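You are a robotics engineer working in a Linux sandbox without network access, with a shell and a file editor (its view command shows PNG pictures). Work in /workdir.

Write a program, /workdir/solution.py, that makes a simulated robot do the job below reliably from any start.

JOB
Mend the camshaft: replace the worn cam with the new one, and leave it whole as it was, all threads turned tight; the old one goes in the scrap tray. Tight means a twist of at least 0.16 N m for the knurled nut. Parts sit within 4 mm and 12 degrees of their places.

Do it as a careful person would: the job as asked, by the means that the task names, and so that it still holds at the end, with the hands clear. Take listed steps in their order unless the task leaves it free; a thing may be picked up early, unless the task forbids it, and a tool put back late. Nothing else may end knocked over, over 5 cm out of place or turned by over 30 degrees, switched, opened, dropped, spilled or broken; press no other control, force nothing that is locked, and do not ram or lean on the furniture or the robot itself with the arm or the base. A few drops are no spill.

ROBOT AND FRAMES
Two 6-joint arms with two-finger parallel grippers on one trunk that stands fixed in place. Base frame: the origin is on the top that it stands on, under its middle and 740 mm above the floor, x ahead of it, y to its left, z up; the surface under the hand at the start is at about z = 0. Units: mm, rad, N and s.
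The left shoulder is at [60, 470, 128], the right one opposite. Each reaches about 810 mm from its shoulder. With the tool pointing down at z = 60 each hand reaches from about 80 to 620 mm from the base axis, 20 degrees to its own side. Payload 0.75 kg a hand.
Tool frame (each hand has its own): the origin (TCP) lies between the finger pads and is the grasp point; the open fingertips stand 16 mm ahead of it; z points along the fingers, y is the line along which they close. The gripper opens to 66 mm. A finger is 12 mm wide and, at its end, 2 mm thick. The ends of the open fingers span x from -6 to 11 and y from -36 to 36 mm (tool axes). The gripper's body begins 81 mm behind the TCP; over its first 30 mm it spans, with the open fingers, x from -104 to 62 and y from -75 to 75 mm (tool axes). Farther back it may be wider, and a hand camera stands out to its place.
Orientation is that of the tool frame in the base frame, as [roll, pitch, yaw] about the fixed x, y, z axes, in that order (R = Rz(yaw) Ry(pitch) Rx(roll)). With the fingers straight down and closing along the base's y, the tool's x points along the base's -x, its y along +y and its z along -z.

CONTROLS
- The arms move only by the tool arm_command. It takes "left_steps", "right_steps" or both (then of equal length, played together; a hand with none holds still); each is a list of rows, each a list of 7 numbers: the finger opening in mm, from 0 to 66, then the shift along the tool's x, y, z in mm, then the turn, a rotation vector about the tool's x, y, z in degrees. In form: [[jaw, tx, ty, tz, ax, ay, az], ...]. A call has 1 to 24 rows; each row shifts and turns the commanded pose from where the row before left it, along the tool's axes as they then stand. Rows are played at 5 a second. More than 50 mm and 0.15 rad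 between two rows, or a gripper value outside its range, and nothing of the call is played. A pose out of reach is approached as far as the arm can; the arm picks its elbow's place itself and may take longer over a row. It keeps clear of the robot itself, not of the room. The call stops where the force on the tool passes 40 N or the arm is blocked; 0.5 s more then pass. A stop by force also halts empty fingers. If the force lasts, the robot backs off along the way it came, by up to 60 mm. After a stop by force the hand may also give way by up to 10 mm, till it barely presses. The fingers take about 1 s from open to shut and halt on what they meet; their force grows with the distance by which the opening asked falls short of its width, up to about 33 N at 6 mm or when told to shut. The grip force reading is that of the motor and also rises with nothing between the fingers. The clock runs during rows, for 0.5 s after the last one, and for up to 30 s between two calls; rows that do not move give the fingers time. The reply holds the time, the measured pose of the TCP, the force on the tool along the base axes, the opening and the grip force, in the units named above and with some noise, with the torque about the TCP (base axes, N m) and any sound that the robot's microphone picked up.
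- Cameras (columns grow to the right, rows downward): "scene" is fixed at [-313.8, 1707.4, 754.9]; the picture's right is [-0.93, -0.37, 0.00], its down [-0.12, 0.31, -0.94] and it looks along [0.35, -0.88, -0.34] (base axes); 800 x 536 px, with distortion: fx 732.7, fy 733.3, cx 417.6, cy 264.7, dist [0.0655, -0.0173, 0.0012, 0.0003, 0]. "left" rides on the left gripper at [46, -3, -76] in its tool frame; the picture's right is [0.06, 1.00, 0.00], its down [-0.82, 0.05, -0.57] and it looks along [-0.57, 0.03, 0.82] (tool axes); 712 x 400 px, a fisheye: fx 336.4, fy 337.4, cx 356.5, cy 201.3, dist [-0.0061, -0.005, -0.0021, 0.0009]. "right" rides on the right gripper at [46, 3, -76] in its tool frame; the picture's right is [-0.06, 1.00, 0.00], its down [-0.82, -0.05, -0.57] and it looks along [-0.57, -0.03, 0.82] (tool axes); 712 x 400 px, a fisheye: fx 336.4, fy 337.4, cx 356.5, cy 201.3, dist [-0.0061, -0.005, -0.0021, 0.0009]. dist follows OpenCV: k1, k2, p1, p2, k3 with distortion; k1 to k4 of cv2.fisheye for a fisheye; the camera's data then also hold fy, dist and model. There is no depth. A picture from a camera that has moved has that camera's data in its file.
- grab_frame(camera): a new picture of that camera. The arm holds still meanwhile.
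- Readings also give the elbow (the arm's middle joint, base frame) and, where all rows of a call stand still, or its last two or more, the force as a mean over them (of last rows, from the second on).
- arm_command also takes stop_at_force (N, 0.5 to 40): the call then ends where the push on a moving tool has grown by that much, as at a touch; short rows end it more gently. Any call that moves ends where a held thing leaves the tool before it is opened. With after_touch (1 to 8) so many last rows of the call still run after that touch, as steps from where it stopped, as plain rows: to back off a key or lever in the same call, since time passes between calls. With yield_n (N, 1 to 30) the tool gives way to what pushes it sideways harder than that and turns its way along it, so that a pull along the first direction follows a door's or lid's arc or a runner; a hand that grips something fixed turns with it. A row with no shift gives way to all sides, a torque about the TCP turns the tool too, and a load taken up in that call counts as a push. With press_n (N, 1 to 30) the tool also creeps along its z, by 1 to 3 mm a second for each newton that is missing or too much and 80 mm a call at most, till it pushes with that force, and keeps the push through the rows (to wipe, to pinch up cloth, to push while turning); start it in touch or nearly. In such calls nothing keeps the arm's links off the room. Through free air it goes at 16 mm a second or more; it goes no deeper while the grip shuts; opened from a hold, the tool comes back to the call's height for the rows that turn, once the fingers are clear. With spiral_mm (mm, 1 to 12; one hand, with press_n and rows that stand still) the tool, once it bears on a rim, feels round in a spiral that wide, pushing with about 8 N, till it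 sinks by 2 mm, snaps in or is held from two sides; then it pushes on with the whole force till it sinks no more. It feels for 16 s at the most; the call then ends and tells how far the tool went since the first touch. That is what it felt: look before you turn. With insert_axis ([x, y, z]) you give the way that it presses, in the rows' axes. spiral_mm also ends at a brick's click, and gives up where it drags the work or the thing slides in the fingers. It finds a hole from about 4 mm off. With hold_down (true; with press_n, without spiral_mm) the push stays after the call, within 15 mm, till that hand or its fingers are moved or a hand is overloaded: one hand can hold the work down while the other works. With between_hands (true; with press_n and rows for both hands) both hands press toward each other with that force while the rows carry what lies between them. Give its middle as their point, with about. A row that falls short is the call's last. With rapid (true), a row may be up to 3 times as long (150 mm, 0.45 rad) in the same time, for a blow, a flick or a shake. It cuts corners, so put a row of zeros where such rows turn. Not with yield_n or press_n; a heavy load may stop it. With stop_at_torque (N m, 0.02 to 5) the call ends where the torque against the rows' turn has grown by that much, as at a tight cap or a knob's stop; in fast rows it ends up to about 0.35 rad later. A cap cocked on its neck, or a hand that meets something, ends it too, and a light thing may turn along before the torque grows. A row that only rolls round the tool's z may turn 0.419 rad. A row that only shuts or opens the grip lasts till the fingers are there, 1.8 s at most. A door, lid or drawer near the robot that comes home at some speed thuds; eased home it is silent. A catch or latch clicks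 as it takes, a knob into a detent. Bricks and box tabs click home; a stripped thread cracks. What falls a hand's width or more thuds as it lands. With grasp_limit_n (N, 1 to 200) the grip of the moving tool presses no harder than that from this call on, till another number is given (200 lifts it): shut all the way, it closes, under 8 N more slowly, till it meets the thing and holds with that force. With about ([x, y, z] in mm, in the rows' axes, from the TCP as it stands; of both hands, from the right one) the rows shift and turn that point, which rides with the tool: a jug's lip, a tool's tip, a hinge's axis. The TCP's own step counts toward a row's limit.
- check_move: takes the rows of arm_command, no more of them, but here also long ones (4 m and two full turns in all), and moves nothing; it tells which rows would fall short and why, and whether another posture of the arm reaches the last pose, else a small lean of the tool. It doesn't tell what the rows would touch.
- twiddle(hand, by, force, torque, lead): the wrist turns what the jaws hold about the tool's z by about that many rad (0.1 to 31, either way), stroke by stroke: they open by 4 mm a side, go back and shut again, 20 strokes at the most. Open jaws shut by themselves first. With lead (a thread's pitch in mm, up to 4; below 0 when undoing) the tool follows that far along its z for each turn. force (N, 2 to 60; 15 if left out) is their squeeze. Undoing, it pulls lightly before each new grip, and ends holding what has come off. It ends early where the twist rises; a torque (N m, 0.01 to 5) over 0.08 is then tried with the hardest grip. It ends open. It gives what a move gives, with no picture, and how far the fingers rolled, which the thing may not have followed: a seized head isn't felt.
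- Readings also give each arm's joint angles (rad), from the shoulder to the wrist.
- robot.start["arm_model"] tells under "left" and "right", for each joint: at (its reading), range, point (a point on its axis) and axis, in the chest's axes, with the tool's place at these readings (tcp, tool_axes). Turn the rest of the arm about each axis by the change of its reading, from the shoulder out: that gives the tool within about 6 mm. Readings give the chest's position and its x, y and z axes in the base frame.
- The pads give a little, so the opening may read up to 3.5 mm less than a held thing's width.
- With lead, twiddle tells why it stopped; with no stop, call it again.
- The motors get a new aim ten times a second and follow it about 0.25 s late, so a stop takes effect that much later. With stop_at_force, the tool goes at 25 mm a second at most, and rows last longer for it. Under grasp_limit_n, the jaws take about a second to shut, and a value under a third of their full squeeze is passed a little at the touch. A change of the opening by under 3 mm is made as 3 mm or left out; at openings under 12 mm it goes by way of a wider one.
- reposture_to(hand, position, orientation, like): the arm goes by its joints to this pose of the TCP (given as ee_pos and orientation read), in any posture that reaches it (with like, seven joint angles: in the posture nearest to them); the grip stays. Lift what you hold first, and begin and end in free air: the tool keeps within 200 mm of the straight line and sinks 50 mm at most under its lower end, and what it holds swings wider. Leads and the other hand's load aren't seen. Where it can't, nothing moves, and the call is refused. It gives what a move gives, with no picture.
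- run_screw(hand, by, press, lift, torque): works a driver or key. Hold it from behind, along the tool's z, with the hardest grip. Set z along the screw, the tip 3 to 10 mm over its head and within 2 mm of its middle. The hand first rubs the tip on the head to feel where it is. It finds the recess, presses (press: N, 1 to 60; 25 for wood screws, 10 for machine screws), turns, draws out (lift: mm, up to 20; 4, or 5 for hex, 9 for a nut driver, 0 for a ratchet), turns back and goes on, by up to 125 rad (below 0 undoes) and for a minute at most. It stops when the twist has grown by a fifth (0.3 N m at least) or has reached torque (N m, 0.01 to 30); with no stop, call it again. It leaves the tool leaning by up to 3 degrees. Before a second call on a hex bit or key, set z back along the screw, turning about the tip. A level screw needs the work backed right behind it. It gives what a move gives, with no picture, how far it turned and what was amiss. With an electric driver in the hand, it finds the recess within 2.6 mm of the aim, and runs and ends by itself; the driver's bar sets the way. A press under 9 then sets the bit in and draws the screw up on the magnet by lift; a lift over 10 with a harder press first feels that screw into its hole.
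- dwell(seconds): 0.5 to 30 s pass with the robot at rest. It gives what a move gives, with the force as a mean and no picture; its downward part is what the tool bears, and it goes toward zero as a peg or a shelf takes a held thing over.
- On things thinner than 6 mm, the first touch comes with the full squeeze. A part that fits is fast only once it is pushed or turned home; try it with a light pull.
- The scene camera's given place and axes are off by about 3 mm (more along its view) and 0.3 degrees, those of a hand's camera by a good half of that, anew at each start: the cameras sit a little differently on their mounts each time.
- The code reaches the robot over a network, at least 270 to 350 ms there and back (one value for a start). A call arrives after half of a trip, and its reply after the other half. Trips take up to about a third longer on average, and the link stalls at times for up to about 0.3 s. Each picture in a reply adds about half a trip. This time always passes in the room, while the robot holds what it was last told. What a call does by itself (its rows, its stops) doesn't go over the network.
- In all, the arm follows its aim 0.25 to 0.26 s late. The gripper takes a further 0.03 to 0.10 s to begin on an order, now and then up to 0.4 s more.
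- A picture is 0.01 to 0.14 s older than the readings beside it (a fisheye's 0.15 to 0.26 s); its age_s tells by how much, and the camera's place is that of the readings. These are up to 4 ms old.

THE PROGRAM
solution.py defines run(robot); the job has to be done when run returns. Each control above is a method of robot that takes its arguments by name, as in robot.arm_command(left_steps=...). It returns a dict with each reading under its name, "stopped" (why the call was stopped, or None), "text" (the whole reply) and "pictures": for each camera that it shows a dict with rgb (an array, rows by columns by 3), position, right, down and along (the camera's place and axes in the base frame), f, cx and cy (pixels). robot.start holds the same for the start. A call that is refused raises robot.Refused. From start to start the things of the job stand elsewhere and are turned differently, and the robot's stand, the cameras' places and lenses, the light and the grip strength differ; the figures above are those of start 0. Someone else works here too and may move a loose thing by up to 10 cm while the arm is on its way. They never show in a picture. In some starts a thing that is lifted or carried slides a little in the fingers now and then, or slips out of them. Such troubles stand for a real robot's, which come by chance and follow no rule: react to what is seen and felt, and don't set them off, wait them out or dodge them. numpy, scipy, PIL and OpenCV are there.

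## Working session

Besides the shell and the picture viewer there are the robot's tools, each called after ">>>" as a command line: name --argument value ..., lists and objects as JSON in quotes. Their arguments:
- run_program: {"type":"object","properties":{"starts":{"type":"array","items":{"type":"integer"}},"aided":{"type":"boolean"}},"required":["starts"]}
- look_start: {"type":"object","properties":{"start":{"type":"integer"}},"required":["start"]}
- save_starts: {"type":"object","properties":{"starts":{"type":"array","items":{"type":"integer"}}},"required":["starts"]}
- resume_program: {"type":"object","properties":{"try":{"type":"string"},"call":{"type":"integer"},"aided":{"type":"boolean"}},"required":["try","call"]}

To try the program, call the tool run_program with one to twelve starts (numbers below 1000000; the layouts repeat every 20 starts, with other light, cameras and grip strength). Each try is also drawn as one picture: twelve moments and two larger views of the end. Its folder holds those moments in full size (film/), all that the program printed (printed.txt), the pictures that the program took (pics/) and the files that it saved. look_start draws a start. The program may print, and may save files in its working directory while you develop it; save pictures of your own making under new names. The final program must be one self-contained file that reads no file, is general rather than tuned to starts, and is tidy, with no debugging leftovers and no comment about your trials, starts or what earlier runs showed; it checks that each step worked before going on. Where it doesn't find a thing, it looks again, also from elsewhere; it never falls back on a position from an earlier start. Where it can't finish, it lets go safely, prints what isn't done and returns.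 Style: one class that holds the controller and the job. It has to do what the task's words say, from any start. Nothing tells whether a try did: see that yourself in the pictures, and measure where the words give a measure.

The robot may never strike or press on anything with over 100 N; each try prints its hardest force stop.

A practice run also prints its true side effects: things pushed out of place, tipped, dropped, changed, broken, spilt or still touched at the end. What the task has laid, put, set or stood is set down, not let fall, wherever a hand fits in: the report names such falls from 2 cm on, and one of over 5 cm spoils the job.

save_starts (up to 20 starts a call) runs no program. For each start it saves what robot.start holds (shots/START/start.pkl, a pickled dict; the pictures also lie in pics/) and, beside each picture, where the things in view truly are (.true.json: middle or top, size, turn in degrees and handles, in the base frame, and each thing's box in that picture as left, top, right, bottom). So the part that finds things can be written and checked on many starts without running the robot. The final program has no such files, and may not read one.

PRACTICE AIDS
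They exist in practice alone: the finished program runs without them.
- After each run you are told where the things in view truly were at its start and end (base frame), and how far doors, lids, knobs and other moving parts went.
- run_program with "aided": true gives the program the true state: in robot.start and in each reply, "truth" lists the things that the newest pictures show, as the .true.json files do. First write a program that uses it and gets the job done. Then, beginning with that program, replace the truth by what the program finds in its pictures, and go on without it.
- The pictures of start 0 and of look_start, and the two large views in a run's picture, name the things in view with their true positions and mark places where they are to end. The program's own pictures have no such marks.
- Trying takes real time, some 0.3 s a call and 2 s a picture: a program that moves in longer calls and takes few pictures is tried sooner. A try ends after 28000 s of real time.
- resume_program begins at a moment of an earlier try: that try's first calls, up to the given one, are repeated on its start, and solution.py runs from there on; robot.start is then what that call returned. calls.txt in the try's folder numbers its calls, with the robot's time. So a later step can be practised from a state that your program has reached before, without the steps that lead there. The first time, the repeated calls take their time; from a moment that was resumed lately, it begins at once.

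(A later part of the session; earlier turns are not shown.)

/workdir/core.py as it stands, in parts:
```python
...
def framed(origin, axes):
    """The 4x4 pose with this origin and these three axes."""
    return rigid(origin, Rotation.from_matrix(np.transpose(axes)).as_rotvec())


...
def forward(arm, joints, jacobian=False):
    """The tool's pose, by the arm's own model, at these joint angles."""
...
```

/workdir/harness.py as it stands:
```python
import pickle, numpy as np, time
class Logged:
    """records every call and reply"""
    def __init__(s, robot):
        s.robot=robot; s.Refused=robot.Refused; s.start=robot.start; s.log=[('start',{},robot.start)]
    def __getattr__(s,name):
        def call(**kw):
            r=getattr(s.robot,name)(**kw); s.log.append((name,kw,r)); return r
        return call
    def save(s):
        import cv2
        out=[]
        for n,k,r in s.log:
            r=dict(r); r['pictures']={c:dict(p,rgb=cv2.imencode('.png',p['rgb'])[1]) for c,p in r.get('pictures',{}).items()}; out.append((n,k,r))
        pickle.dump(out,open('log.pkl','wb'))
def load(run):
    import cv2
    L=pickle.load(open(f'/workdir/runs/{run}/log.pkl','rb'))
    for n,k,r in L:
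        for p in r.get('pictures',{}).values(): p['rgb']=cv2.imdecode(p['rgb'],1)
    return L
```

```bash
cd /workdir; cat > t.py <<'E'
import pickle,numpy as np,sys
for run in ('008_start21','008_start63'):
  O=pickle.load(open(f'runs/{run}/out.pkl','rb')); pc=None; print(run)
  for tag,c,q in O:
    if pc is not None: print('%7s'%tag,'dcmd',' '.join('%5.1f'%v for v in (c-pc)[:2]*1e3),'| dq',' '.join('%5.1f'%v for v in (q-pq)*1e3),'| lag',' '.join('%5.1f'%v for v in (c-q)*1e3))
    pc,pq=c,q
E
python3 t.py; tail -5 runs/008_start42/calls.txt
```

```text
008_start21
     go dcmd   0.0 394.3 | dq   1.3 367.0 -251.4   0.6 -124.9   3.4 | lag   4.1  -1.3 -23.2  -0.8   0.8   5.5
  stair dcmd   1.0   2.5 | dq   0.4  -0.5   8.1  -0.6 -12.9   0.3 | lag   4.6   1.7 -28.7   2.3  16.2   7.7
  stair dcmd   1.0   2.5 | dq   3.0   6.2  -5.7   4.3  10.9   2.0 | lag   2.7  -2.0 -20.6   0.5   7.8   8.3
  stair dcmd   1.0   2.5 | dq   0.5   3.1  -0.5   0.4   4.6   7.8 | lag   3.1  -2.6 -17.6   2.6   5.7   3.0
  stair dcmd   1.0   2.5 | dq  -0.1   3.0   1.5   5.4   3.1   1.1 | lag   4.2  -3.1 -16.6  -0.3   5.1   4.4
  stair dcmd   1.0   2.5 | dq   2.1   3.9  13.4   0.3  -6.8  -0.2 | lag   3.2  -4.4 -27.5   1.8  14.4   7.0
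  stair dcmd   1.0   2.5 | dq   0.1  -1.6   1.1   5.2   6.7   8.2 | lag   4.1  -0.3 -26.1  -0.8  10.1   1.4
  stair dcmd   1.0   2.5 | dq   1.1   6.3  -6.3   3.2   8.1  -0.3 | lag   4.0  -4.1 -17.3  -1.5   4.6   4.1
  stair dcmd   1.0   2.5 | dq   2.6   6.7  -3.4  -2.2   5.3   0.9 | lag   2.4  -8.4 -11.4   3.2   1.8   5.7
  stair dcmd   1.0   2.5 | dq   2.1   0.1   1.7   5.1  -0.5   1.2 | lag   1.3  -6.0 -10.5   0.6   4.8   7.0
  stair dcmd   1.0   2.5 | dq  -0.1   0.8   6.8   1.0  -0.6   8.8 | lag   2.4  -4.3 -14.8   2.1   7.9   0.7
  stair dcmd   1.0   2.5 | dq   0.4   0.7   7.7   5.4   7.4  -1.0 | lag   3.0  -2.5 -20.1  -0.8   3.0   4.2
  stair dcmd   1.0   2.5 | dq   0.4   0.4   2.0   0.2  -2.5   2.4 | lag   3.6  -0.4 -19.6   1.5   8.0   4.2
  stair dcmd   1.0   2.5 | dq   2.3   2.9   4.4   0.6   3.1   0.0 | lag   2.3  -0.8 -21.4   3.4   7.4   6.7
  stair dcmd   1.0   2.5 | dq  -0.8   3.0  -2.9   3.8   4.5   6.9 | lag   4.0  -1.4 -16.0   2.0   5.4   2.3
  stair dcmd   1.0   2.5 | dq   3.0  -0.4  12.5   1.6  -4.7   2.8 | lag   2.0   1.5 -26.0   2.9  12.6   2.0
  stair dcmd   1.0   2.5 | dq   0.3   2.0   0.9   2.4   4.8   0.4 | lag   2.7   2.0 -24.4   3.0  10.3   4.1
  stair dcmd   1.0   2.5 | dq   1.5   3.5  -2.8   4.5   2.4   0.2 | lag   2.3   1.0 -19.1   1.0  10.4   6.4
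  stair dcmd   1.0   2.5 | dq   0.0   2.7   2.0   1.1   3.2   6.9 | lag   3.3   0.8 -18.6   2.3   9.7   2.0
  stair dcmd   1.0   2.5 | dq   2.5   4.9   5.5  -0.2   3.9  -0.4 | lag   1.7  -1.7 -21.6   5.0   8.3   4.9
  stair dcmd   1.0   2.5 | dq  -0.4   1.8  -2.3   5.0   1.6   0.5 | lag   3.1  -1.0 -16.8   2.5   9.2   6.9
  stair dcmd  -1.0  -2.5 | dq   0.5   1.4  -2.0  -1.4   2.3   0.2 | lag   1.6  -4.9 -17.3   1.4   4.4   4.1
  stair dcmd  -1.0  -2.5 | dq   0.5  -0.7   2.2  -4.5  -0.5  -0.4 | lag   0.1  -6.7 -22.0   3.4   2.4   2.0
  stair dcmd  -1.0  -2.5 | dq  -0.0  -0.4   0.2   0.5  -1.7   0.1 | lag  -0.9  -8.8 -24.7   0.4   1.6  -0.6
  stair dcmd  -1.0  -2.5 | dq  -1.8   1.3  -6.1   1.5  -2.1  -0.1 | lag  -0.1 -12.6 -21.1  -3.6   1.2  -3.0
  stair dcmd  -1.0  -2.5 | dq   0.2   0.6 -12.2  -7.1   0.8  -1.4 | lag  -1.3 -15.7 -11.5   0.9  -2.2  -4.2
  stair dcmd  -1.0  -2.5 | dq  -0.9  -2.7   4.0   0.8 -10.2  -1.6 | lag  -1.4 -15.6 -17.9  -2.3   5.6  -5.1
  stair dcmd  -1.0  -2.5 | dq  -3.4   2.2   1.9  -2.2  -5.5  -3.0 | lag   1.1 -20.3 -22.4  -2.7   8.5  -4.6
  stair dcmd  -1.0  -2.5 | dq  -0.2  -0.2 -10.1  -5.3   7.5  -6.9 | lag   0.3 -22.6 -14.7   0.2  -1.4  -0.2
  stair dcmd  -1.0  -2.5 | dq  -0.0  -1.6   4.3  -0.5  -9.9  -1.0 | lag  -0.7 -23.5 -21.5  -1.8   6.0  -1.7
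  stair dcmd  -1.0  -2.5 | dq  -1.2   0.5  -4.7   0.4   2.3  -1.0 | lag  -0.5 -26.4 -19.3  -4.7   1.2  -3.2
  stair dcmd  -1.0  -2.5 | dq  -3.1  -2.0   2.6  -2.5 -13.3  -3.3 | lag   1.6 -26.9 -24.4  -4.7  12.0  -2.4
  stair dcmd  -1.0  -2.5 | dq   0.1   0.3 -11.2  -7.5   9.4  -6.1 | lag   0.6 -29.7 -15.7   0.4   0.0   1.3
  stair dcmd  -1.0  -2.5 | dq   0.1  -2.3  -0.3  -1.8  -7.1  -0.0 | lag  -0.5 -29.8 -17.9  -0.4   4.7  -1.2
  stair dcmd  -1.0  -2.5 | dq   0.0  -2.8  -7.9  -0.0  -1.6  -0.5 | lag  -1.6 -29.5 -12.5  -2.8   3.7  -3.2
  stair dcmd  -1.0  -2.5 | dq  -0.5  -3.9  -0.7   0.5   2.6  -0.3 | lag  -2.0 -28.1 -14.3  -5.8  -1.4  -5.4
  stair dcmd  -1.0  -2.5 | dq  -2.4  -3.2  -0.5  -6.3 -10.1  -4.5 | lag  -0.7 -27.4 -16.3  -2.0   6.2  -3.4
  stair dcmd  -1.0  -2.5 | dq  -1.4  -0.0  -1.7  -0.1   1.7  -1.4 | lag  -0.2 -29.9 -17.1  -4.4   2.0  -4.4
  stair dcmd  -1.0  -2.5 | dq  -0.7  -6.6   1.1  -1.3  -6.9  -6.8 | lag  -0.5 -25.8 -20.7  -5.6   6.4  -0.1
  stair dcmd  -1.0  -2.5 | dq   0.2  -0.2 -11.6  -6.7   4.9  -2.2 | lag  -1.7 -28.1 -11.6  -1.4  -1.0  -0.4
  stair dcmd  -1.0  -2.5 | dq  -2.0   1.4  -8.8  -0.7   2.1  -0.0 | lag  -0.7 -31.9  -5.3  -3.2  -5.6  -2.9
 step30 dcmd  12.0  30.0 | dq   8.1  10.2  18.5  24.2  26.1  21.6 | lag   3.2 -12.2   6.1   2.5  -1.7   5.6
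 step30 dcmd  12.0  30.0 | dq  13.3  30.2  28.4  26.5  33.3  29.8 | lag   1.9 -12.4   7.8   6.1  -5.0   5.8
 step30 dcmd -12.0 -30.0 | dq -11.0 -14.7   1.3 -20.8 -41.3 -26.6 | lag   0.9 -27.7 -23.5  -3.2   6.3   2.4
 step30 dcmd -12.0 -30.0 | dq -10.3 -28.6 -34.5 -30.7 -26.1 -24.9 | lag  -0.8 -29.1 -19.0  -2.4   2.4  -2.7
 step15 dcmd   6.0  15.0 | dq   2.8  -0.8   1.9   9.3  12.5   4.8 | lag   2.4 -13.3  -5.9   3.3   4.9   7.5
 step15 dcmd   6.0  15.0 | dq   8.4   5.2  18.2  12.2  13.0  19.1 | lag   0.1  -3.5  -9.1   6.1   6.9   3.4
 step15 dcmd  -6.0 -15.0 | dq  -2.2   1.5  -4.2 -10.3  -8.8  -6.2 | lag  -3.7 -20.0 -19.9   1.4   0.7  -5.4
 step15 dcmd  -6.0 -15.0 | dq  -6.6  -0.1 -20.8 -15.5  -9.4 -18.5 | lag  -3.1 -34.9 -14.1   2.0  -4.9  -1.8
  step8 dcmd   3.2   8.0 | dq  -0.7  -4.8   5.5  10.7  -4.1   3.8 | lag   0.8 -22.1 -11.6  -0.7   7.2   2.3
  step8 dcmd   3.2   8.0 | dq   0.1   3.9   0.5   4.9  17.5   2.9 | lag   3.9 -18.0  -4.0   2.3  -2.2   7.4
  step8 dcmd  -3.2  -8.0 | dq   0.3  -1.5  -8.2  -5.9  -8.4  -0.7 | lag   0.4 -24.5  -3.9   0.2  -1.8   0.1
  step8 dcmd  -3.2  -8.0 | dq  -3.9  -0.4  -0.9  -0.8  -8.1  -2.0 | lag   1.1 -32.1 -11.0  -7.1  -1.7  -5.9
  step4 dcmd   1.6   4.0 | dq   0.5  -1.6   2.5  -6.5  -0.5  -1.1 | lag   2.3 -26.5  -9.5   3.5   2.8  -0.8
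  step4 dcmd   1.6   4.0 | dq   1.5   2.0   0.7   2.3   5.0   1.9 | lag   2.4 -24.5  -6.2   5.2   1.8   1.3
  step4 dcmd  -1.6  -4.0 | dq  -0.7  -0.5   0.2   2.0   0.8  -0.2 | lag   1.4 -28.0 -10.4  -0.8  -3.0  -2.5
  step4 dcmd  -1.6  -4.0 | dq   0.3  -3.4   2.6  -2.0  -8.9  -7.2 | lag  -0.5 -28.7 -17.0  -2.8   1.9   0.7
   back dcmd -24.0  60.0 | dq -24.6  27.3 -47.2 -55.7 -63.2 -56.0 | lag   0.0   4.0 -29.9  -7.1   5.1  -3.3
   app2 dcmd  24.0 -60.0 | dq  22.5 -15.1  20.2  48.8  67.8  53.4 | lag   1.6 -40.9  10.0   4.1  -2.8   3.3
   back dcmd -24.0  60.0 | dq -22.8  34.3 -55.2 -50.9 -46.5 -55.0 | lag   0.4 -15.3   5.2  -5.0 -16.3  -1.7
   app4 dcmd  24.0 -60.0 | dq  22.2 -37.8  64.9  52.2  43.6  58.9 | lag   2.1 -37.5   0.3   2.8   0.0  -0.6
   back dcmd -24.0  60.0 | dq -20.6  30.2 -50.1 -56.4 -54.2 -58.9 | lag  -1.3  -7.7  -9.6  -0.8  -5.8  -1.7
   app7 dcmd  24.0 -60.0 | dq  19.6 -35.2  59.8  56.9  47.7  58.1 | lag   3.1 -32.4  -9.4   2.3   6.6   0.2
   back dcmd -24.0  60.0 | dq -18.7  27.3 -43.4 -56.7 -53.5 -51.6 | lag  -2.2   0.3 -25.9  -1.1   0.1  -8.2
   app2 dcmd  24.0 -60.0 | dq  22.4 -36.9  60.5  55.2  43.6  49.8 | lag  -0.6 -22.8 -26.4   3.8  16.5   2.0
   back dcmd -24.0  60.0 | dq -22.7  39.5 -65.9 -55.1 -41.1 -54.2 | lag  -2.0  -2.3 -20.5  -1.2  -2.4  -3.8
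   app4 dcmd  24.0 -60.0 | dq  21.3 -27.4  42.0  51.9  56.2  53.2 | lag   0.7 -34.9  -2.6   6.9   1.4   3.0
   back dcmd -24.0  60.0 | dq -20.5  21.3 -30.0 -51.9 -62.1 -53.1 | lag  -2.7   3.8 -32.6  -1.3   3.5  -3.9
   app7 dcmd  24.0 -60.0 | dq  19.2 -31.2  47.5  56.7  52.6  53.7 | lag   2.1 -25.1 -20.1   2.1  10.9   2.4
   back dcmd -24.0  60.0 | dq -21.2  31.1 -44.0 -55.6 -52.5 -53.3 | lag  -0.7   3.8 -36.1  -2.3   3.4  -4.4
   app2 dcmd  24.0 -60.0 | dq  23.8 -35.9  50.5  51.1  47.7  50.9 | lag  -0.5 -20.2 -26.5   6.6  15.8   4.8
   back dcmd -24.0  60.0 | dq -23.1  40.1 -62.3 -54.1 -44.3 -54.3 | lag  -1.4  -0.3 -24.2   0.7   0.0  -0.9
   app4 dcmd  24.0 -60.0 | dq  19.8 -29.9  49.4  52.9  51.8  57.9 | lag   2.8 -30.5 -13.6   7.8   8.2   1.2
   back dcmd -24.0  60.0 | dq -20.4  35.4 -61.6 -50.5 -46.3 -54.3 | lag  -0.7  -5.9 -12.0  -1.7  -5.5  -4.4
   app7 dcmd  24.0 -60.0 | dq  20.6 -44.4  72.7  55.3  45.4  50.5 | lag   2.6 -21.5 -24.7   3.0   9.1   5.1
   back dcmd  16.7 -26.6 | dq  18.9 -25.4 -72.0   2.6  -6.9   1.0 | lag   0.5 -22.8 -34.5   7.9   9.6  -2.5
 dither dcmd -16.7  26.6 | dq -17.7  10.4  62.1  -3.6  16.9   5.1 | lag   1.5  -6.5 -14.9   4.0  -0.9  -1.0
   back dcmd   0.2 -15.9 | dq  -0.4   1.0 115.1  23.0   1.6  39.5 | lag   2.1 -23.5  -7.3   3.6   4.5   3.6
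 dither dcmd  -0.2  15.9 | dq  -1.6   8.8 -110.0 -20.5  -6.6 -40.8 | lag   3.4 -16.4 -20.0   1.5   4.1   0.3
   back dcmd   6.2  -1.0 | dq   5.0   1.0  -4.5  11.6  18.9  -2.5 | lag   4.6 -18.5 -28.8   8.3  14.1  -1.1
 dither dcmd  -6.2   1.0 | dq  -2.4  -4.2 -10.5 -10.7 -12.0   1.2 | lag   0.8 -13.2  -5.1   0.6  -2.9   1.6
   back dcmd  -6.0  -1.7 | dq  -5.8   1.4  -7.2  42.2  41.8  56.6 | lag   0.6 -16.3 -15.4   3.0   3.9   5.2
 dither dcmd   6.0   1.7 | dq   4.2   5.0  -1.4 -46.2 -36.6 -55.1 | lag   2.5 -19.7   3.5   4.6  -8.1   0.1
008_start63
     go dcmd   0.1 394.2 | dq   1.5 394.2 -266.5  -2.0 -121.0   0.4 | lag   2.1  -9.0 -13.6  -0.9  -1.0   0.4
  stair dcmd   1.0   2.5 | dq   0.6   1.9  -2.7   0.8  -2.1   0.8 | lag   2.5  -8.4  -8.4   0.7   3.6   2.0
  stair dcmd   1.0   2.5 | dq   2.0   0.2  -0.4   0.0   0.2   0.0 | lag   1.5  -6.1  -5.5   3.2   5.9   4.5
  stair dcmd   1.0   2.5 | dq  -0.4   4.2  -0.0   7.1   4.9   0.2 | lag   2.9  -7.8  -3.0  -1.4   3.5   6.8
  stair dcmd   1.0   2.5 | dq   1.9   0.1   5.5  -0.9  -0.8  11.8 | lag   2.0  -5.4  -6.0   2.0   6.8  -2.5
  stair dcmd   1.0   2.5 | dq   0.3   1.5   3.3   0.2   2.4   0.3 | lag   2.6  -4.4  -6.8   4.3   6.9  -0.3
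  stair dcmd   1.0   2.5 | dq   1.0   2.1   2.6   4.8   1.5   2.1 | lag   2.6  -4.1  -6.9   2.0   7.9   0.2
  stair dcmd   1.0   2.5 | dq   3.4  -0.4   6.7   0.9  -1.0   3.4 | lag   0.3  -1.2 -11.2   3.6  11.4  -0.8
  stair dcmd   1.0   2.5 | dq   0.2  14.7  -3.5  -0.0  17.7  -0.3 | lag   1.0 -13.3  -5.1   6.1  -3.8   2.1
  stair dcmd   1.0   2.5 | dq  -0.7   0.2   7.1   3.4  -4.3  -0.1 | lag   2.8 -11.0  -9.7   5.2   3.0   4.7
  stair dcmd   1.0   2.5 | dq   1.7  -2.6   5.4   1.3  -2.6   4.0 | lag   2.0  -5.9 -12.6   6.3   8.1   3.2
  stair dcmd   1.0   2.5 | dq   0.2   3.3  -1.7   5.9   4.9   1.3 | lag   2.8  -6.7  -8.4   3.0   5.7   4.4
  stair dcmd   1.0   2.5 | dq   1.0   3.8   0.8   1.6   6.9   3.0 | lag   2.8  -8.0  -6.7   3.9   1.3   3.8
  stair dcmd   1.0   2.5 | dq   0.3   0.9  14.3   2.5  -4.2   0.2 | lag   3.5  -6.4 -18.4   3.8   8.0   6.2
  stair dcmd   1.0   2.5 | dq   0.4  -0.2   1.4   4.4   2.8   1.2 | lag   4.1  -3.7 -17.4   1.9   7.7   7.5
  stair dcmd   1.0   2.5 | dq   1.0   0.6   5.7   2.7   0.5   1.2 | lag   4.1  -1.8 -20.6   1.8   9.8   8.8
  stair dcmd   1.0   2.5 | dq   3.8   1.6   1.9   0.7  -0.1  12.7 | lag   1.3  -0.9 -20.0   3.6  12.3  -1.4
  stair dcmd   1.0   2.5 | dq   0.1   5.0   0.4   5.6   6.1  -0.4 | lag   2.2  -3.4 -17.9   0.4   8.7   1.5
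  stair dcmd   1.0   2.5 | dq   2.3  -0.7   1.5  -0.7  -1.1   2.2 | lag   0.9  -0.2 -16.9   3.6  12.3   1.8
  stair dcmd   1.0   2.5 | dq  -0.4   3.7   0.4   1.1   4.4  -0.6 | lag   2.3  -1.4 -14.8   5.0  10.4   4.9
  stair dcmd   1.0   2.5 | dq  -0.0  -0.1   6.3   5.1  -1.0   0.5 | lag   3.3   1.2 -18.6   2.4  13.9   6.9
  stair dcmd  -1.0  -2.5 | dq   0.2   6.5  -4.7   0.8   8.6  -0.0 | lag   2.1  -7.7 -16.4  -0.9   2.8   4.4
  stair dcmd  -1.0  -2.5 | dq  -0.3   1.1  -2.7  -0.0   1.6  -0.3 | lag   1.4 -11.3 -16.2  -3.3  -1.3   2.2
  stair dcmd  -1.0  -2.5 | dq   0.1  -0.5  -1.2  -3.2  -7.2  -0.1 | lag   0.3 -13.3 -17.5  -2.6   3.4  -0.2
  stair dcmd  -1.0  -2.5 | dq  -0.2   0.5  -1.9  -1.6  -1.0  -0.3 | lag  -0.5 -16.4 -18.1  -3.5   1.9  -2.4
  stair dcmd  -1.0  -2.5 | dq   0.4  -1.5   0.6  -3.5  -1.9  -0.1 | lag  -1.9 -17.4 -21.2  -2.5   1.4  -4.7
  stair dcmd  -1.0  -2.5 | dq  -1.0  -0.6  -2.0  -2.2  -2.9  -2.2 | lag  -1.9 -19.3 -21.8  -2.8   1.8  -5.1
  stair dcmd  -1.0  -2.5 | dq  -0.0   2.9  -5.4  -4.8   0.5  -0.8 | lag  -2.9 -24.7 -18.9  -0.5  -1.2  -6.8
  stair dcmd  -1.0  -2.5 | dq  -2.9  -3.3   4.2   0.2  -4.6  -4.8 | lag  -1.0 -23.9 -25.6  -3.2   0.9  -4.5
  stair dcmd  -1.0  -2.5 | dq  -0.1  -0.2  -5.9  -0.1  -3.1  -1.6 | lag  -1.9 -26.2 -22.2  -5.6   1.5  -5.4
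  stair dcmd  -1.0  -2.5 | dq  -0.3  -1.2  -2.3  -8.4  -2.4  -3.7 | lag  -2.6 -27.5 -22.4   0.4   1.4  -4.1
  stair dcmd  -1.0  -2.5 | dq  -1.5   2.1  -7.7  -0.4   2.5  -1.4 | lag  -2.1 -32.1 -17.1  -1.7  -3.6  -5.3
  stair dcmd  -1.0  -2.5 | dq  -1.4  -1.8  -0.8  -0.1  -2.4  -2.2 | lag  -1.7 -32.8 -18.8  -4.1  -3.8  -5.6
  stair dcmd  -1.0  -2.5 | dq   0.0 -10.1  -0.2  -3.1 -11.9  -1.9 | lag  -2.7 -25.1 -21.1  -3.6   5.7  -6.2
  stair dcmd  -1.0  -2.5 | dq  -0.6  -1.5  -8.8  -4.3   2.1  -1.2 | lag  -3.1 -26.1 -14.9  -1.7   1.1  -7.4
  stair dcmd  -1.0  -2.5 | dq   0.1   0.4  -6.4  -4.7   2.9  -2.8 | lag  -4.2 -29.0 -11.0   0.5  -4.3  -7.2
  stair dcmd  -1.0  -2.5 | dq  -2.8  -2.0   1.2   0.0  -4.3  -2.7 | lag  -2.4 -29.6 -14.6  -2.0  -2.5  -7.0
  stair dcmd  -1.0  -2.5 | dq  -1.1  -0.0  -7.9  -5.9  -0.5  -9.2 | lag  -2.3 -32.0  -9.2   1.3  -4.5  -0.3
  stair dcmd  -1.0  -2.5 | dq  -0.4  -4.5  -0.7  -0.4  -9.3  -1.3 | lag  -2.9 -30.0 -11.0  -0.8   2.2  -1.5
  stair dcmd  -1.0  -2.5 | dq   0.4   1.9  -6.9  -4.1   4.0  -1.7 | lag  -4.4 -34.4  -6.6   0.8  -4.2  -2.3
  stair dcmd  -1.0  -2.5 | dq  -3.4  -7.2  -0.3   1.0  -8.7  -4.0 | lag  -2.0 -29.7  -8.8  -2.7   2.0  -0.9
 step30 dcmd  12.0  30.0 | dq   9.2   9.5  19.5  21.1  30.2  25.1 | lag   0.9  -9.2   1.7   6.2   1.8   4.1
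 step30 dcmd  12.0  30.0 | dq   8.5  28.7  33.9  32.8  26.9  27.1 | lag   4.4  -7.9  -2.2   3.3   4.9   6.9
 step30 dcmd -12.0 -30.0 | dq  -5.7  -1.1 -24.3 -21.7 -17.6 -22.2 | lag  -1.9 -36.8  -7.9  -5.0  -7.5  -0.8
 step30 dcmd -12.0 -30.0 | dq -11.2 -31.0 -21.7 -28.7 -31.3 -30.6 | lag  -2.7 -35.7 -16.2  -6.3  -6.2  -0.2
 step15 dcmd   6.0  15.0 | dq   1.2  -5.9  17.5   5.1  -0.3  11.2 | lag   2.1 -14.9 -18.7   3.6   9.1   3.6
 step15 dcmd   6.0  15.0 | dq   5.8   2.2  12.5  16.6  12.4  16.6 | lag   2.3  -2.1 -16.2   2.0  11.7   1.9
 step15 dcmd  -6.0 -15.0 | dq  -0.0   3.4 -12.5 -10.3  -0.0 -11.9 | lag  -3.7 -20.4 -18.7  -2.7  -3.3  -1.2
 step15 dcmd  -6.0 -15.0 | dq  -9.5  -1.8 -17.8 -11.8 -16.0 -16.5 | lag  -0.2 -33.7 -15.9  -5.9  -2.3   0.4
  step8 dcmd   3.2   8.0 | dq   2.8  -1.3  -0.4  -2.9   1.0   2.1 | lag   0.2 -24.3  -7.5   5.0   4.8   6.2
  step8 dcmd   3.2   8.0 | dq  -0.2   0.6  -2.8  12.7  16.6  10.9 | lag   3.6 -17.0   3.3   0.2  -3.8   3.3
  step8 dcmd  -3.2  -8.0 | dq   0.1  -0.1  -4.0  -0.7  -5.4   0.1 | lag   0.3 -24.9  -0.7  -7.1  -6.4  -4.7
  step8 dcmd  -3.2  -8.0 | dq  -0.6   0.6  -1.9 -10.5  -9.4 -11.2 | lag  -2.2 -33.4  -6.8  -4.6  -5.0  -1.5
  step4 dcmd   1.6   4.0 | dq  -0.8  -1.6   1.7   0.5  -2.1  -0.6 | lag   0.1 -27.9  -4.5  -1.1   1.1   3.1
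  step4 dcmd   1.6   4.0 | dq   0.6   1.4   3.3  -1.0   4.2   7.4 | lag   1.2 -25.3  -3.8   3.9   0.8  -0.3
  step4 dcmd  -1.6  -4.0 | dq   0.4  -1.6  -6.2  -0.5   5.6   0.3 | lag  -0.8 -27.7  -1.7   0.3  -8.7  -4.6
  step4 dcmd  -1.6  -4.0 | dq  -0.0  -1.0  -2.9  -2.7  -6.0  -1.6 | lag  -2.4 -30.6  -2.7  -0.9  -6.7  -7.0
   back dcmd -24.0  60.0 | dq -25.8  41.8 -58.9 -56.5 -54.7 -66.1 | lag  -0.6 -12.4  -3.8  -4.5 -12.1  -0.9
   app2 dcmd  24.0 -60.0 | dq  20.1 -30.5  45.8  54.6  46.8  58.1 | lag   3.3 -41.9  10.4   1.0   1.1   1.0
   back dcmd -24.0  60.0 | dq -20.5  15.5 -14.1 -52.2 -66.9 -55.0 | lag  -0.2   2.6 -35.5  -6.9   8.0  -3.9
   app4 dcmd  24.0 -60.0 | dq  23.3 -26.5  38.1  48.8  58.2  52.8 | lag   0.5 -30.8 -13.6   4.4   9.8   3.3
   back dcmd -24.0  60.0 | dq -20.1  31.9 -48.4 -54.3 -53.0 -54.1 | lag  -3.4  -2.8 -25.3  -1.3   2.8  -2.6
   app7 dcmd  24.0 -60.0 | dq  16.9 -30.6  42.2  58.2  58.9  51.8 | lag   3.7 -32.2  -7.5   0.5   3.9   5.6
   back dcmd -24.0  60.0 | dq -19.5  34.7 -53.2 -53.9 -52.5 -47.8 | lag  -0.8  -6.9 -14.2  -5.6  -3.7  -6.6
   app2 dcmd  24.0 -60.0 | dq  24.2 -31.3  44.0  47.7  53.6  47.1 | lag  -1.0 -35.6   1.8   6.6   2.8   6.3
   back dcmd -24.0  60.0 | dq -22.5  33.3 -44.1 -51.9 -49.5 -49.2 | lag  -2.5  -8.8 -14.2  -1.5  -7.7  -4.5
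   app4 dcmd  24.0 -60.0 | dq  17.3 -37.2  56.4  53.2  44.6  53.5 | lag   4.2 -31.6 -10.6   5.3   7.7   2.0
   back dcmd -24.0  60.0 | dq -19.7  33.8 -52.8 -51.5 -49.6 -55.5 | lag  -0.1  -5.3 -17.8  -3.2  -2.7  -2.5
   app7 dcmd  24.0 -60.0 | dq  20.7 -39.1  61.2  54.5  47.2  55.2 | lag   3.2 -26.3 -19.0   2.3  10.0   2.3
   back dcmd -24.0  60.0 | dq -21.4  33.7 -48.9 -51.7 -55.6 -55.9 | lag   0.6  -0.0 -30.1  -5.9   5.6  -1.8
   app2 dcmd  24.0 -60.0 | dq  21.2 -36.9  51.5  52.0  55.2  55.8 | lag   3.4 -23.1 -21.6   2.1  10.4   2.4
   back dcmd -24.0  60.0 | dq -18.4  40.6 -62.4 -54.7 -46.5 -55.0 | lag  -2.3  -3.6 -19.1  -3.2  -3.1  -2.6
   app4 dcmd  24.0 -60.0 | dq  20.1 -34.2  51.8  53.0  49.4  55.3 | lag   1.6 -29.5 -10.9   3.8   7.5   2.1
   back dcmd -24.0  60.0 | dq -21.1  23.6 -33.1 -51.7 -54.8 -53.5 | lag  -1.3   6.9 -37.7  -4.5   2.4  -4.4
   app7 dcmd  24.0 -60.0 | dq  20.4 -32.0  46.6  49.7  49.2  53.4 | lag   2.3 -21.1 -24.3   5.8  13.2   2.2
   back dcmd -39.2 -16.2 | dq -35.8  -8.0 -24.1  22.8  11.6 -18.8 | lag  -1.1 -29.3 -21.9   4.4   3.5  -1.0
 dither dcmd  39.2  16.2 | dq  36.0  -6.8  35.2 -18.6 -15.0  22.0 | lag   2.1  -6.3 -35.3   1.6  16.6  -1.0
   back dcmd -21.9 -37.9 | dq -17.6 -16.4 -38.8  -6.7  47.5  44.5 | lag  -2.2 -27.7 -19.6   3.3   8.2   5.2
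 dither dcmd  21.9  37.9 | dq  20.4  18.3  31.7   6.7 -42.3 -44.8 | lag  -0.8  -8.2 -28.2   1.6  11.3  -0.7
   back dcmd -23.1 -21.5 | dq -21.1   1.9 -41.6  15.5 -39.3 -18.2 | lag  -2.8 -31.6  -8.8   5.5 -12.2  -5.2
 dither dcmd  23.1  21.5 | dq  20.9   0.7  31.7 -15.6  46.5  16.0 | lag  -0.6 -10.8 -18.3   1.6   4.1   1.5
   back dcmd   1.6   2.8 | dq  -0.2  -1.6  44.4  -7.0  22.7  -6.6 | lag   1.3  -6.5  -4.9   0.4   6.0  -5.3
 dither dcmd  -1.6  -2.8 | dq  -1.8  -0.9 -45.3   5.1 -19.9   9.3 | lag   1.5  -8.4 -17.5   3.6   1.4  -1.1
74 97.5 s arm_command
75 99.3 s arm_command
76 101.0 s arm_command
77 103.2 s arm_command
78 104.8 s arm_command
```

View /workdir/runs/008_start42/film.png

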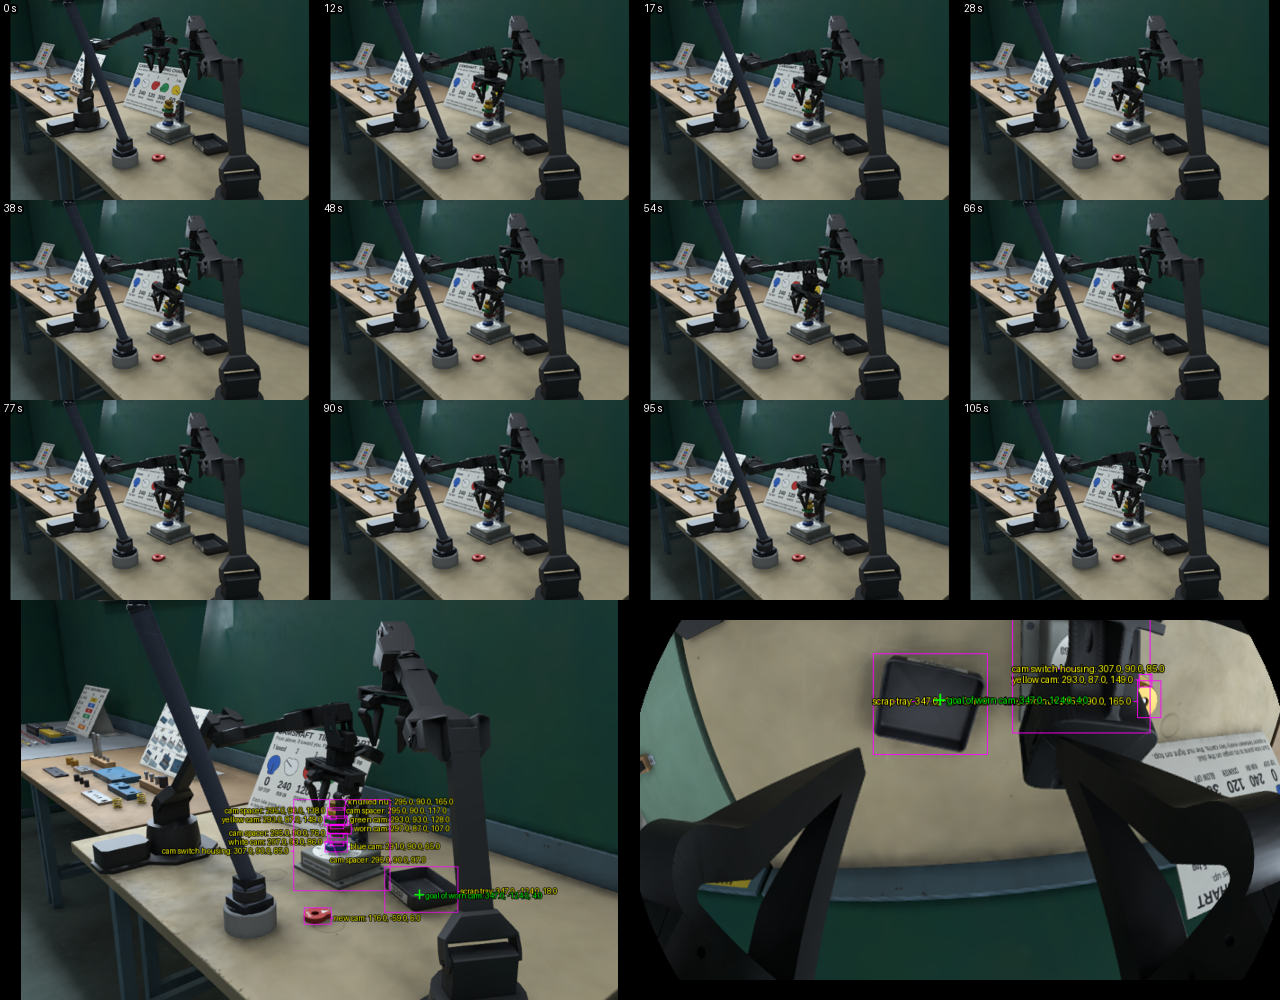

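```bash
cd /workdir; cat > t.py <<'E'
import pickle,numpy as np,sys
from harness import load
from core import *
for run in ('008_start21',):
  O=pickle.load(open(f'runs/{run}/out.pkl','rb')); L=load(run)[2:]
  m=load(run)[0][2]['arm_model']['left']; J=[0,1,3,4,5,6]; chest=np.array([0,0,128.]); ax=np.array(m['axis'])[J]
  arm=Record(axes=ax/np.linalg.norm(ax,axis=1)[:,None],points=np.array(m['point'])[J]+chest,rest=np.array(m['at'])[J],tool=framed(m['tcp']+chest,m['tool_axes']))
  for (tag,c,q),l in list(zip(O,L))[:46]:
    j=np.array(l[2]['left_joint angles'])[J]; C=forward(arm,c); Q=forward(arm,q)
    print('%7s'%tag,'lag(read)',' '.join('%5.1f'%v for v in (c-j)*1e3),'| ik-read',' '.join('%5.1f'%v for v in (q-j)*1e3),'| cart',' '.join('%5.1f'%v for v in (Q-C)[:3,3]),l[2]['left_contact_force'])
print(q)
E
python3 t.py
```

```text
     go lag(read)   4.8 -29.1   0.0   0.9  -4.1   8.4 | ik-read  -0.6  -0.6   0.5   1.1  -0.2  -0.6 | cart   3.3  -3.9 -11.6 [3.2, -11.2, 6.5]
     go lag(read)   2.8  -0.9 -23.0   0.9  -0.3   6.3 | ik-read  -1.3   0.4   0.1   1.7  -1.1   0.8 | cart   1.2   2.9  -7.3 [-3.3, 10.0, -3.1]
  stair lag(read)   3.8   1.6 -27.5   3.4  14.2   8.8 | ik-read  -0.8  -0.1   1.2   1.0  -2.0   1.1 | cart   2.6   1.1  -7.4 [0.7, -4.8, 3.1]
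  stair lag(read)   1.8   0.1 -23.0   0.9   8.7   7.3 | ik-read  -0.9   2.2  -2.5   0.4   0.9  -0.9 | cart   1.2   1.1  -6.9 [-2.3, 9.1, -4.0]
  stair lag(read)   2.8  -2.4 -20.5   3.4   7.2   3.8 | ik-read  -0.3   0.2  -2.9   0.7   1.5   0.8 | cart   1.8   1.3  -6.4 [-3.0, 10.9, -3.7]
  stair lag(read)   3.8  -2.9 -15.0  -1.1   4.7   6.3 | ik-read  -0.4   0.2   1.6  -0.8  -0.4   2.0 | cart   1.8   1.3  -6.3 [-2.7, 11.3, -3.8]
  stair lag(read)   2.8  -6.4 -24.5   3.4  12.2   6.8 | ik-read  -0.4  -1.9   3.0   1.5  -2.2  -0.2 | cart   1.8   0.8 -10.1 [1.0, -6.6, 3.2]
  stair lag(read)   3.8  -3.9 -20.0  -1.1   5.7   2.3 | ik-read  -0.3  -3.5   6.1  -0.3  -4.4   1.0 | cart   1.5   1.8  -7.6 [-2.9, 12.4, -4.3]
  stair lag(read)   3.8  -4.4 -16.5  -0.6   3.2   4.8 | ik-read  -0.2  -0.2   0.7   0.9  -1.4   0.7 | cart   1.4   1.4  -7.0 [-2.7, 13.0, -4.3]
  stair lag(read)   2.8  -8.9 -12.0   3.9   0.7   7.3 | ik-read   0.4  -0.5  -0.6   0.7  -1.0   1.6 | cart   1.6   0.9  -7.4 [-3.7, 13.3, -4.7]
  stair lag(read)   1.8  -6.4 -11.5   0.4   5.2   5.8 | ik-read   0.5  -0.4  -1.0  -0.3   0.4  -1.1 | cart   0.7   0.2  -6.0 [0.9, -2.1, 2.3]
  stair lag(read)   0.8  -3.9 -16.0   2.9   8.7   1.3 | ik-read  -1.6   0.4  -1.2   0.7   0.9   0.6 | cart   1.5   0.5  -6.4 [1.4, -3.9, 3.5]
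  stair lag(read)   1.8  -1.4 -21.5  -1.6   5.2   3.8 | ik-read  -1.2   1.1  -1.5  -0.8   2.2  -0.3 | cart   0.8   2.2  -6.8 [-2.5, 11.7, -4.7]
  stair lag(read)   2.8  -0.9 -19.0   0.9   7.7   5.3 | ik-read  -0.8  -0.5   0.5  -0.6  -0.2   1.1 | cart   1.8   1.5  -5.7 [-2.3, 8.7, -1.9]
  stair lag(read)   2.8  -1.4 -20.5   2.4   8.2   7.8 | ik-read   0.5  -0.5   0.9  -1.0   0.8   1.1 | cart   1.4   1.8  -6.4 [-2.4, 8.1, -2.6]
  stair lag(read)   3.8  -0.9 -16.0   2.9   5.7   3.3 | ik-read  -0.2   0.5  -0.0   0.8   0.4   1.1 | cart   2.1   1.6  -5.2 [-0.9, 3.8, -0.3]
  stair lag(read)   2.8   1.6 -25.5   3.4  13.2   1.8 | ik-read   0.8   0.2   0.4   0.5   0.6  -0.2 | cart   1.2   1.6  -6.6 [-1.1, 6.8, -1.2]
  stair lag(read)   3.8   2.1 -23.0   2.9  10.7   4.3 | ik-read   1.1   0.2   1.3  -0.1   0.4   0.3 | cart   1.5   1.9  -5.9 [-2.4, 8.5, -2.7]
  stair lag(read)   2.8   1.6 -20.5   1.4  11.2   6.8 | ik-read   0.5   0.7  -1.4   0.4   0.8   0.5 | cart   1.1   1.0  -4.9 [0.1, 2.0, 1.2]
  stair lag(read)   3.8   0.1 -18.0   1.9   8.7   2.3 | ik-read   0.5  -0.6   0.6  -0.5  -1.0   0.3 | cart   1.8   1.2  -4.9 [-2.2, 5.3, -0.2]
  stair lag(read)   2.8  -4.4 -17.5   4.4   5.2   4.8 | ik-read   1.1  -2.7   4.1  -0.7  -3.1  -0.0 | cart   1.4   1.8  -6.9 [-2.2, 11.4, -3.0]
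  stair lag(read)   3.8  -1.9 -17.0   1.9   7.7   7.3 | ik-read   0.7  -0.9  -0.3  -0.6  -1.5   0.5 | cart   1.8   1.0  -5.2 [-1.8, 5.9, -0.4]
  stair lag(read)   1.8  -4.4 -19.5   1.4   5.2   4.8 | ik-read   0.2   0.5  -2.2  -0.0   0.8   0.7 | cart   0.7   1.6  -7.2 [1.3, -2.9, 2.2]
  stair lag(read)   0.8  -6.9 -22.0   1.9   2.7   2.3 | ik-read   0.7  -0.1  -0.0  -1.5   0.3   0.3 | cart   0.1   2.4  -9.3 [-2.3, 8.6, -1.7]
  stair lag(read)  -0.2  -9.4 -22.5  -0.6   0.2  -0.2 | ik-read   0.7  -0.6   2.2  -1.0  -1.4   0.4 | cart  -1.0   2.6 -11.0 [-1.7, 8.1, -2.8]
  stair lag(read)  -0.2 -11.9 -22.0  -3.1   1.7  -2.7 | ik-read  -0.1   0.7  -0.9   0.5   0.5   0.4 | cart  -1.2   1.8 -12.0 [-2.3, 6.1, -2.6]
  stair lag(read)  -1.2 -14.4 -13.5   1.4  -0.8  -3.2 | ik-read   0.1   1.4  -2.1   0.4   1.4   1.0 | cart  -0.7   1.0 -10.9 [-0.7, 2.2, -0.7]
  stair lag(read)  -2.2 -16.9 -16.0  -1.1   3.7  -5.7 | ik-read  -0.8  -1.3   1.9   1.2  -1.8  -0.6 | cart  -1.2   0.2 -12.8 [0.9, -5.3, 0.7]
  stair lag(read)   0.8 -19.4 -23.5  -3.6  10.2  -5.2 | ik-read  -0.3   0.9  -1.2  -1.0   1.7  -0.6 | cart  -0.0   0.2 -16.4 [3.2, -10.9, 3.1]
  stair lag(read)  -0.2 -21.9 -16.0   0.9   0.7  -0.7 | ik-read  -0.5   0.7  -1.3   0.7   2.1  -0.4 | cart  -0.0   0.9 -15.3 [-1.3, 2.3, -2.6]
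  stair lag(read)  -1.2 -24.4 -21.5  -1.6   6.2  -3.2 | ik-read  -0.5  -0.9  -0.0   0.2   0.2  -1.5 | cart  -0.8   0.1 -17.8 [0.3, -1.2, -1.2]
  stair lag(read)  -0.2 -26.9 -21.0  -4.1   2.7  -3.7 | ik-read   0.3  -0.4  -1.7   0.5   1.6  -0.5 | cart  -1.3   0.4 -18.6 [0.6, -4.8, -0.3]
  stair lag(read)   1.8 -27.4 -23.5  -4.6  10.2  -2.2 | ik-read   0.2  -0.5   0.9   0.0  -1.8   0.2 | cart   0.1  -0.8 -20.5 [3.5, -15.7, 4.1]
  stair lag(read)   0.8 -29.9 -17.0   1.9   0.7   2.3 | ik-read   0.2  -0.2  -1.3   1.5   0.7   1.1 | cart   0.3   0.1 -19.3 [-0.2, 0.7, -2.0]
  stair lag(read)  -0.2 -32.4 -14.5  -0.6   1.2  -0.2 | ik-read   0.3  -2.5   3.4  -0.3  -3.4   1.1 | cart  -0.2  -0.7 -20.2 [3.2, -11.0, 2.7]
  stair lag(read)  -1.2 -27.9 -15.0  -1.1   4.7  -2.7 | ik-read   0.4   1.7  -2.5   1.7   1.0   0.5 | cart  -1.0  -1.6 -18.5 [3.7, -15.9, 3.9]
  stair lag(read)  -2.2 -30.4 -12.5  -3.6  -1.8  -5.2 | ik-read  -0.2  -2.2   1.7   2.2  -0.4   0.2 | cart  -2.1  -0.5 -18.2 [-0.8, 1.6, -4.4]
  stair lag(read)  -1.2 -27.9 -15.0  -1.1   4.7  -4.7 | ik-read  -0.5  -0.4   1.3   0.9  -1.5  -1.3 | cart  -0.4  -1.4 -18.6 [3.1, -16.3, 4.3]
  stair lag(read)  -0.2 -30.4 -19.5  -3.6   4.2  -5.2 | ik-read   0.0  -0.4  -2.4   0.8   2.3  -0.7 | cart  -0.8  -0.8 -20.1 [0.9, -3.7, -0.5]
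  stair lag(read)  -0.2 -27.9 -20.0  -6.1   4.7   1.3 | ik-read   0.3  -2.1   0.6  -0.5  -1.7   1.5 | cart  -1.1  -1.1 -19.0 [4.1, -14.2, 3.1]
  stair lag(read)  -1.2 -28.4 -10.5   0.4  -0.8  -0.2 | ik-read   0.5  -0.3   1.1   1.8   0.2   0.2 | cart  -0.9  -1.0 -17.6 [-1.1, 2.8, -4.0]
  stair lag(read)  -0.2 -30.9  -7.0  -2.1  -3.3  -2.7 | ik-read   0.5   1.1  -1.7   1.1   2.3   0.2 | cart  -0.7  -1.2 -17.8 [0.1, 2.6, -4.1]
 step30 lag(read)   2.8 -12.9   7.0   2.9  -1.3   5.3 | ik-read  -0.4  -0.7   0.8   0.3   0.4  -0.2 | cart   2.4  -0.8  -4.4 [-0.6, 2.4, 0.6]
 step30 lag(read)   0.8 -12.9   7.0   6.9  -4.3   7.3 | ik-read  -1.1  -0.5  -0.8   0.8   0.7   1.6 | cart   2.2  -0.3  -4.0 [-0.8, 4.9, 0.1]
 step30 lag(read)   1.8 -28.9 -21.0  -2.1   5.7   3.3 | ik-read   0.9  -1.2   2.5   1.0  -0.6   1.0 | cart  -0.2   0.3 -20.4 [1.5, -5.0, -1.1]
 step30 lag(read)  -0.2 -26.9 -23.0  -2.1   4.7  -2.7 | ik-read   0.6   2.3  -4.0   0.3   2.3   0.0 | cart  -0.7  -0.8 -20.3 [2.5, -9.5, 1.1]
[1.30959766 0.64425059 0.69401266 0.00329432 1.84928849 1.31104565]
```

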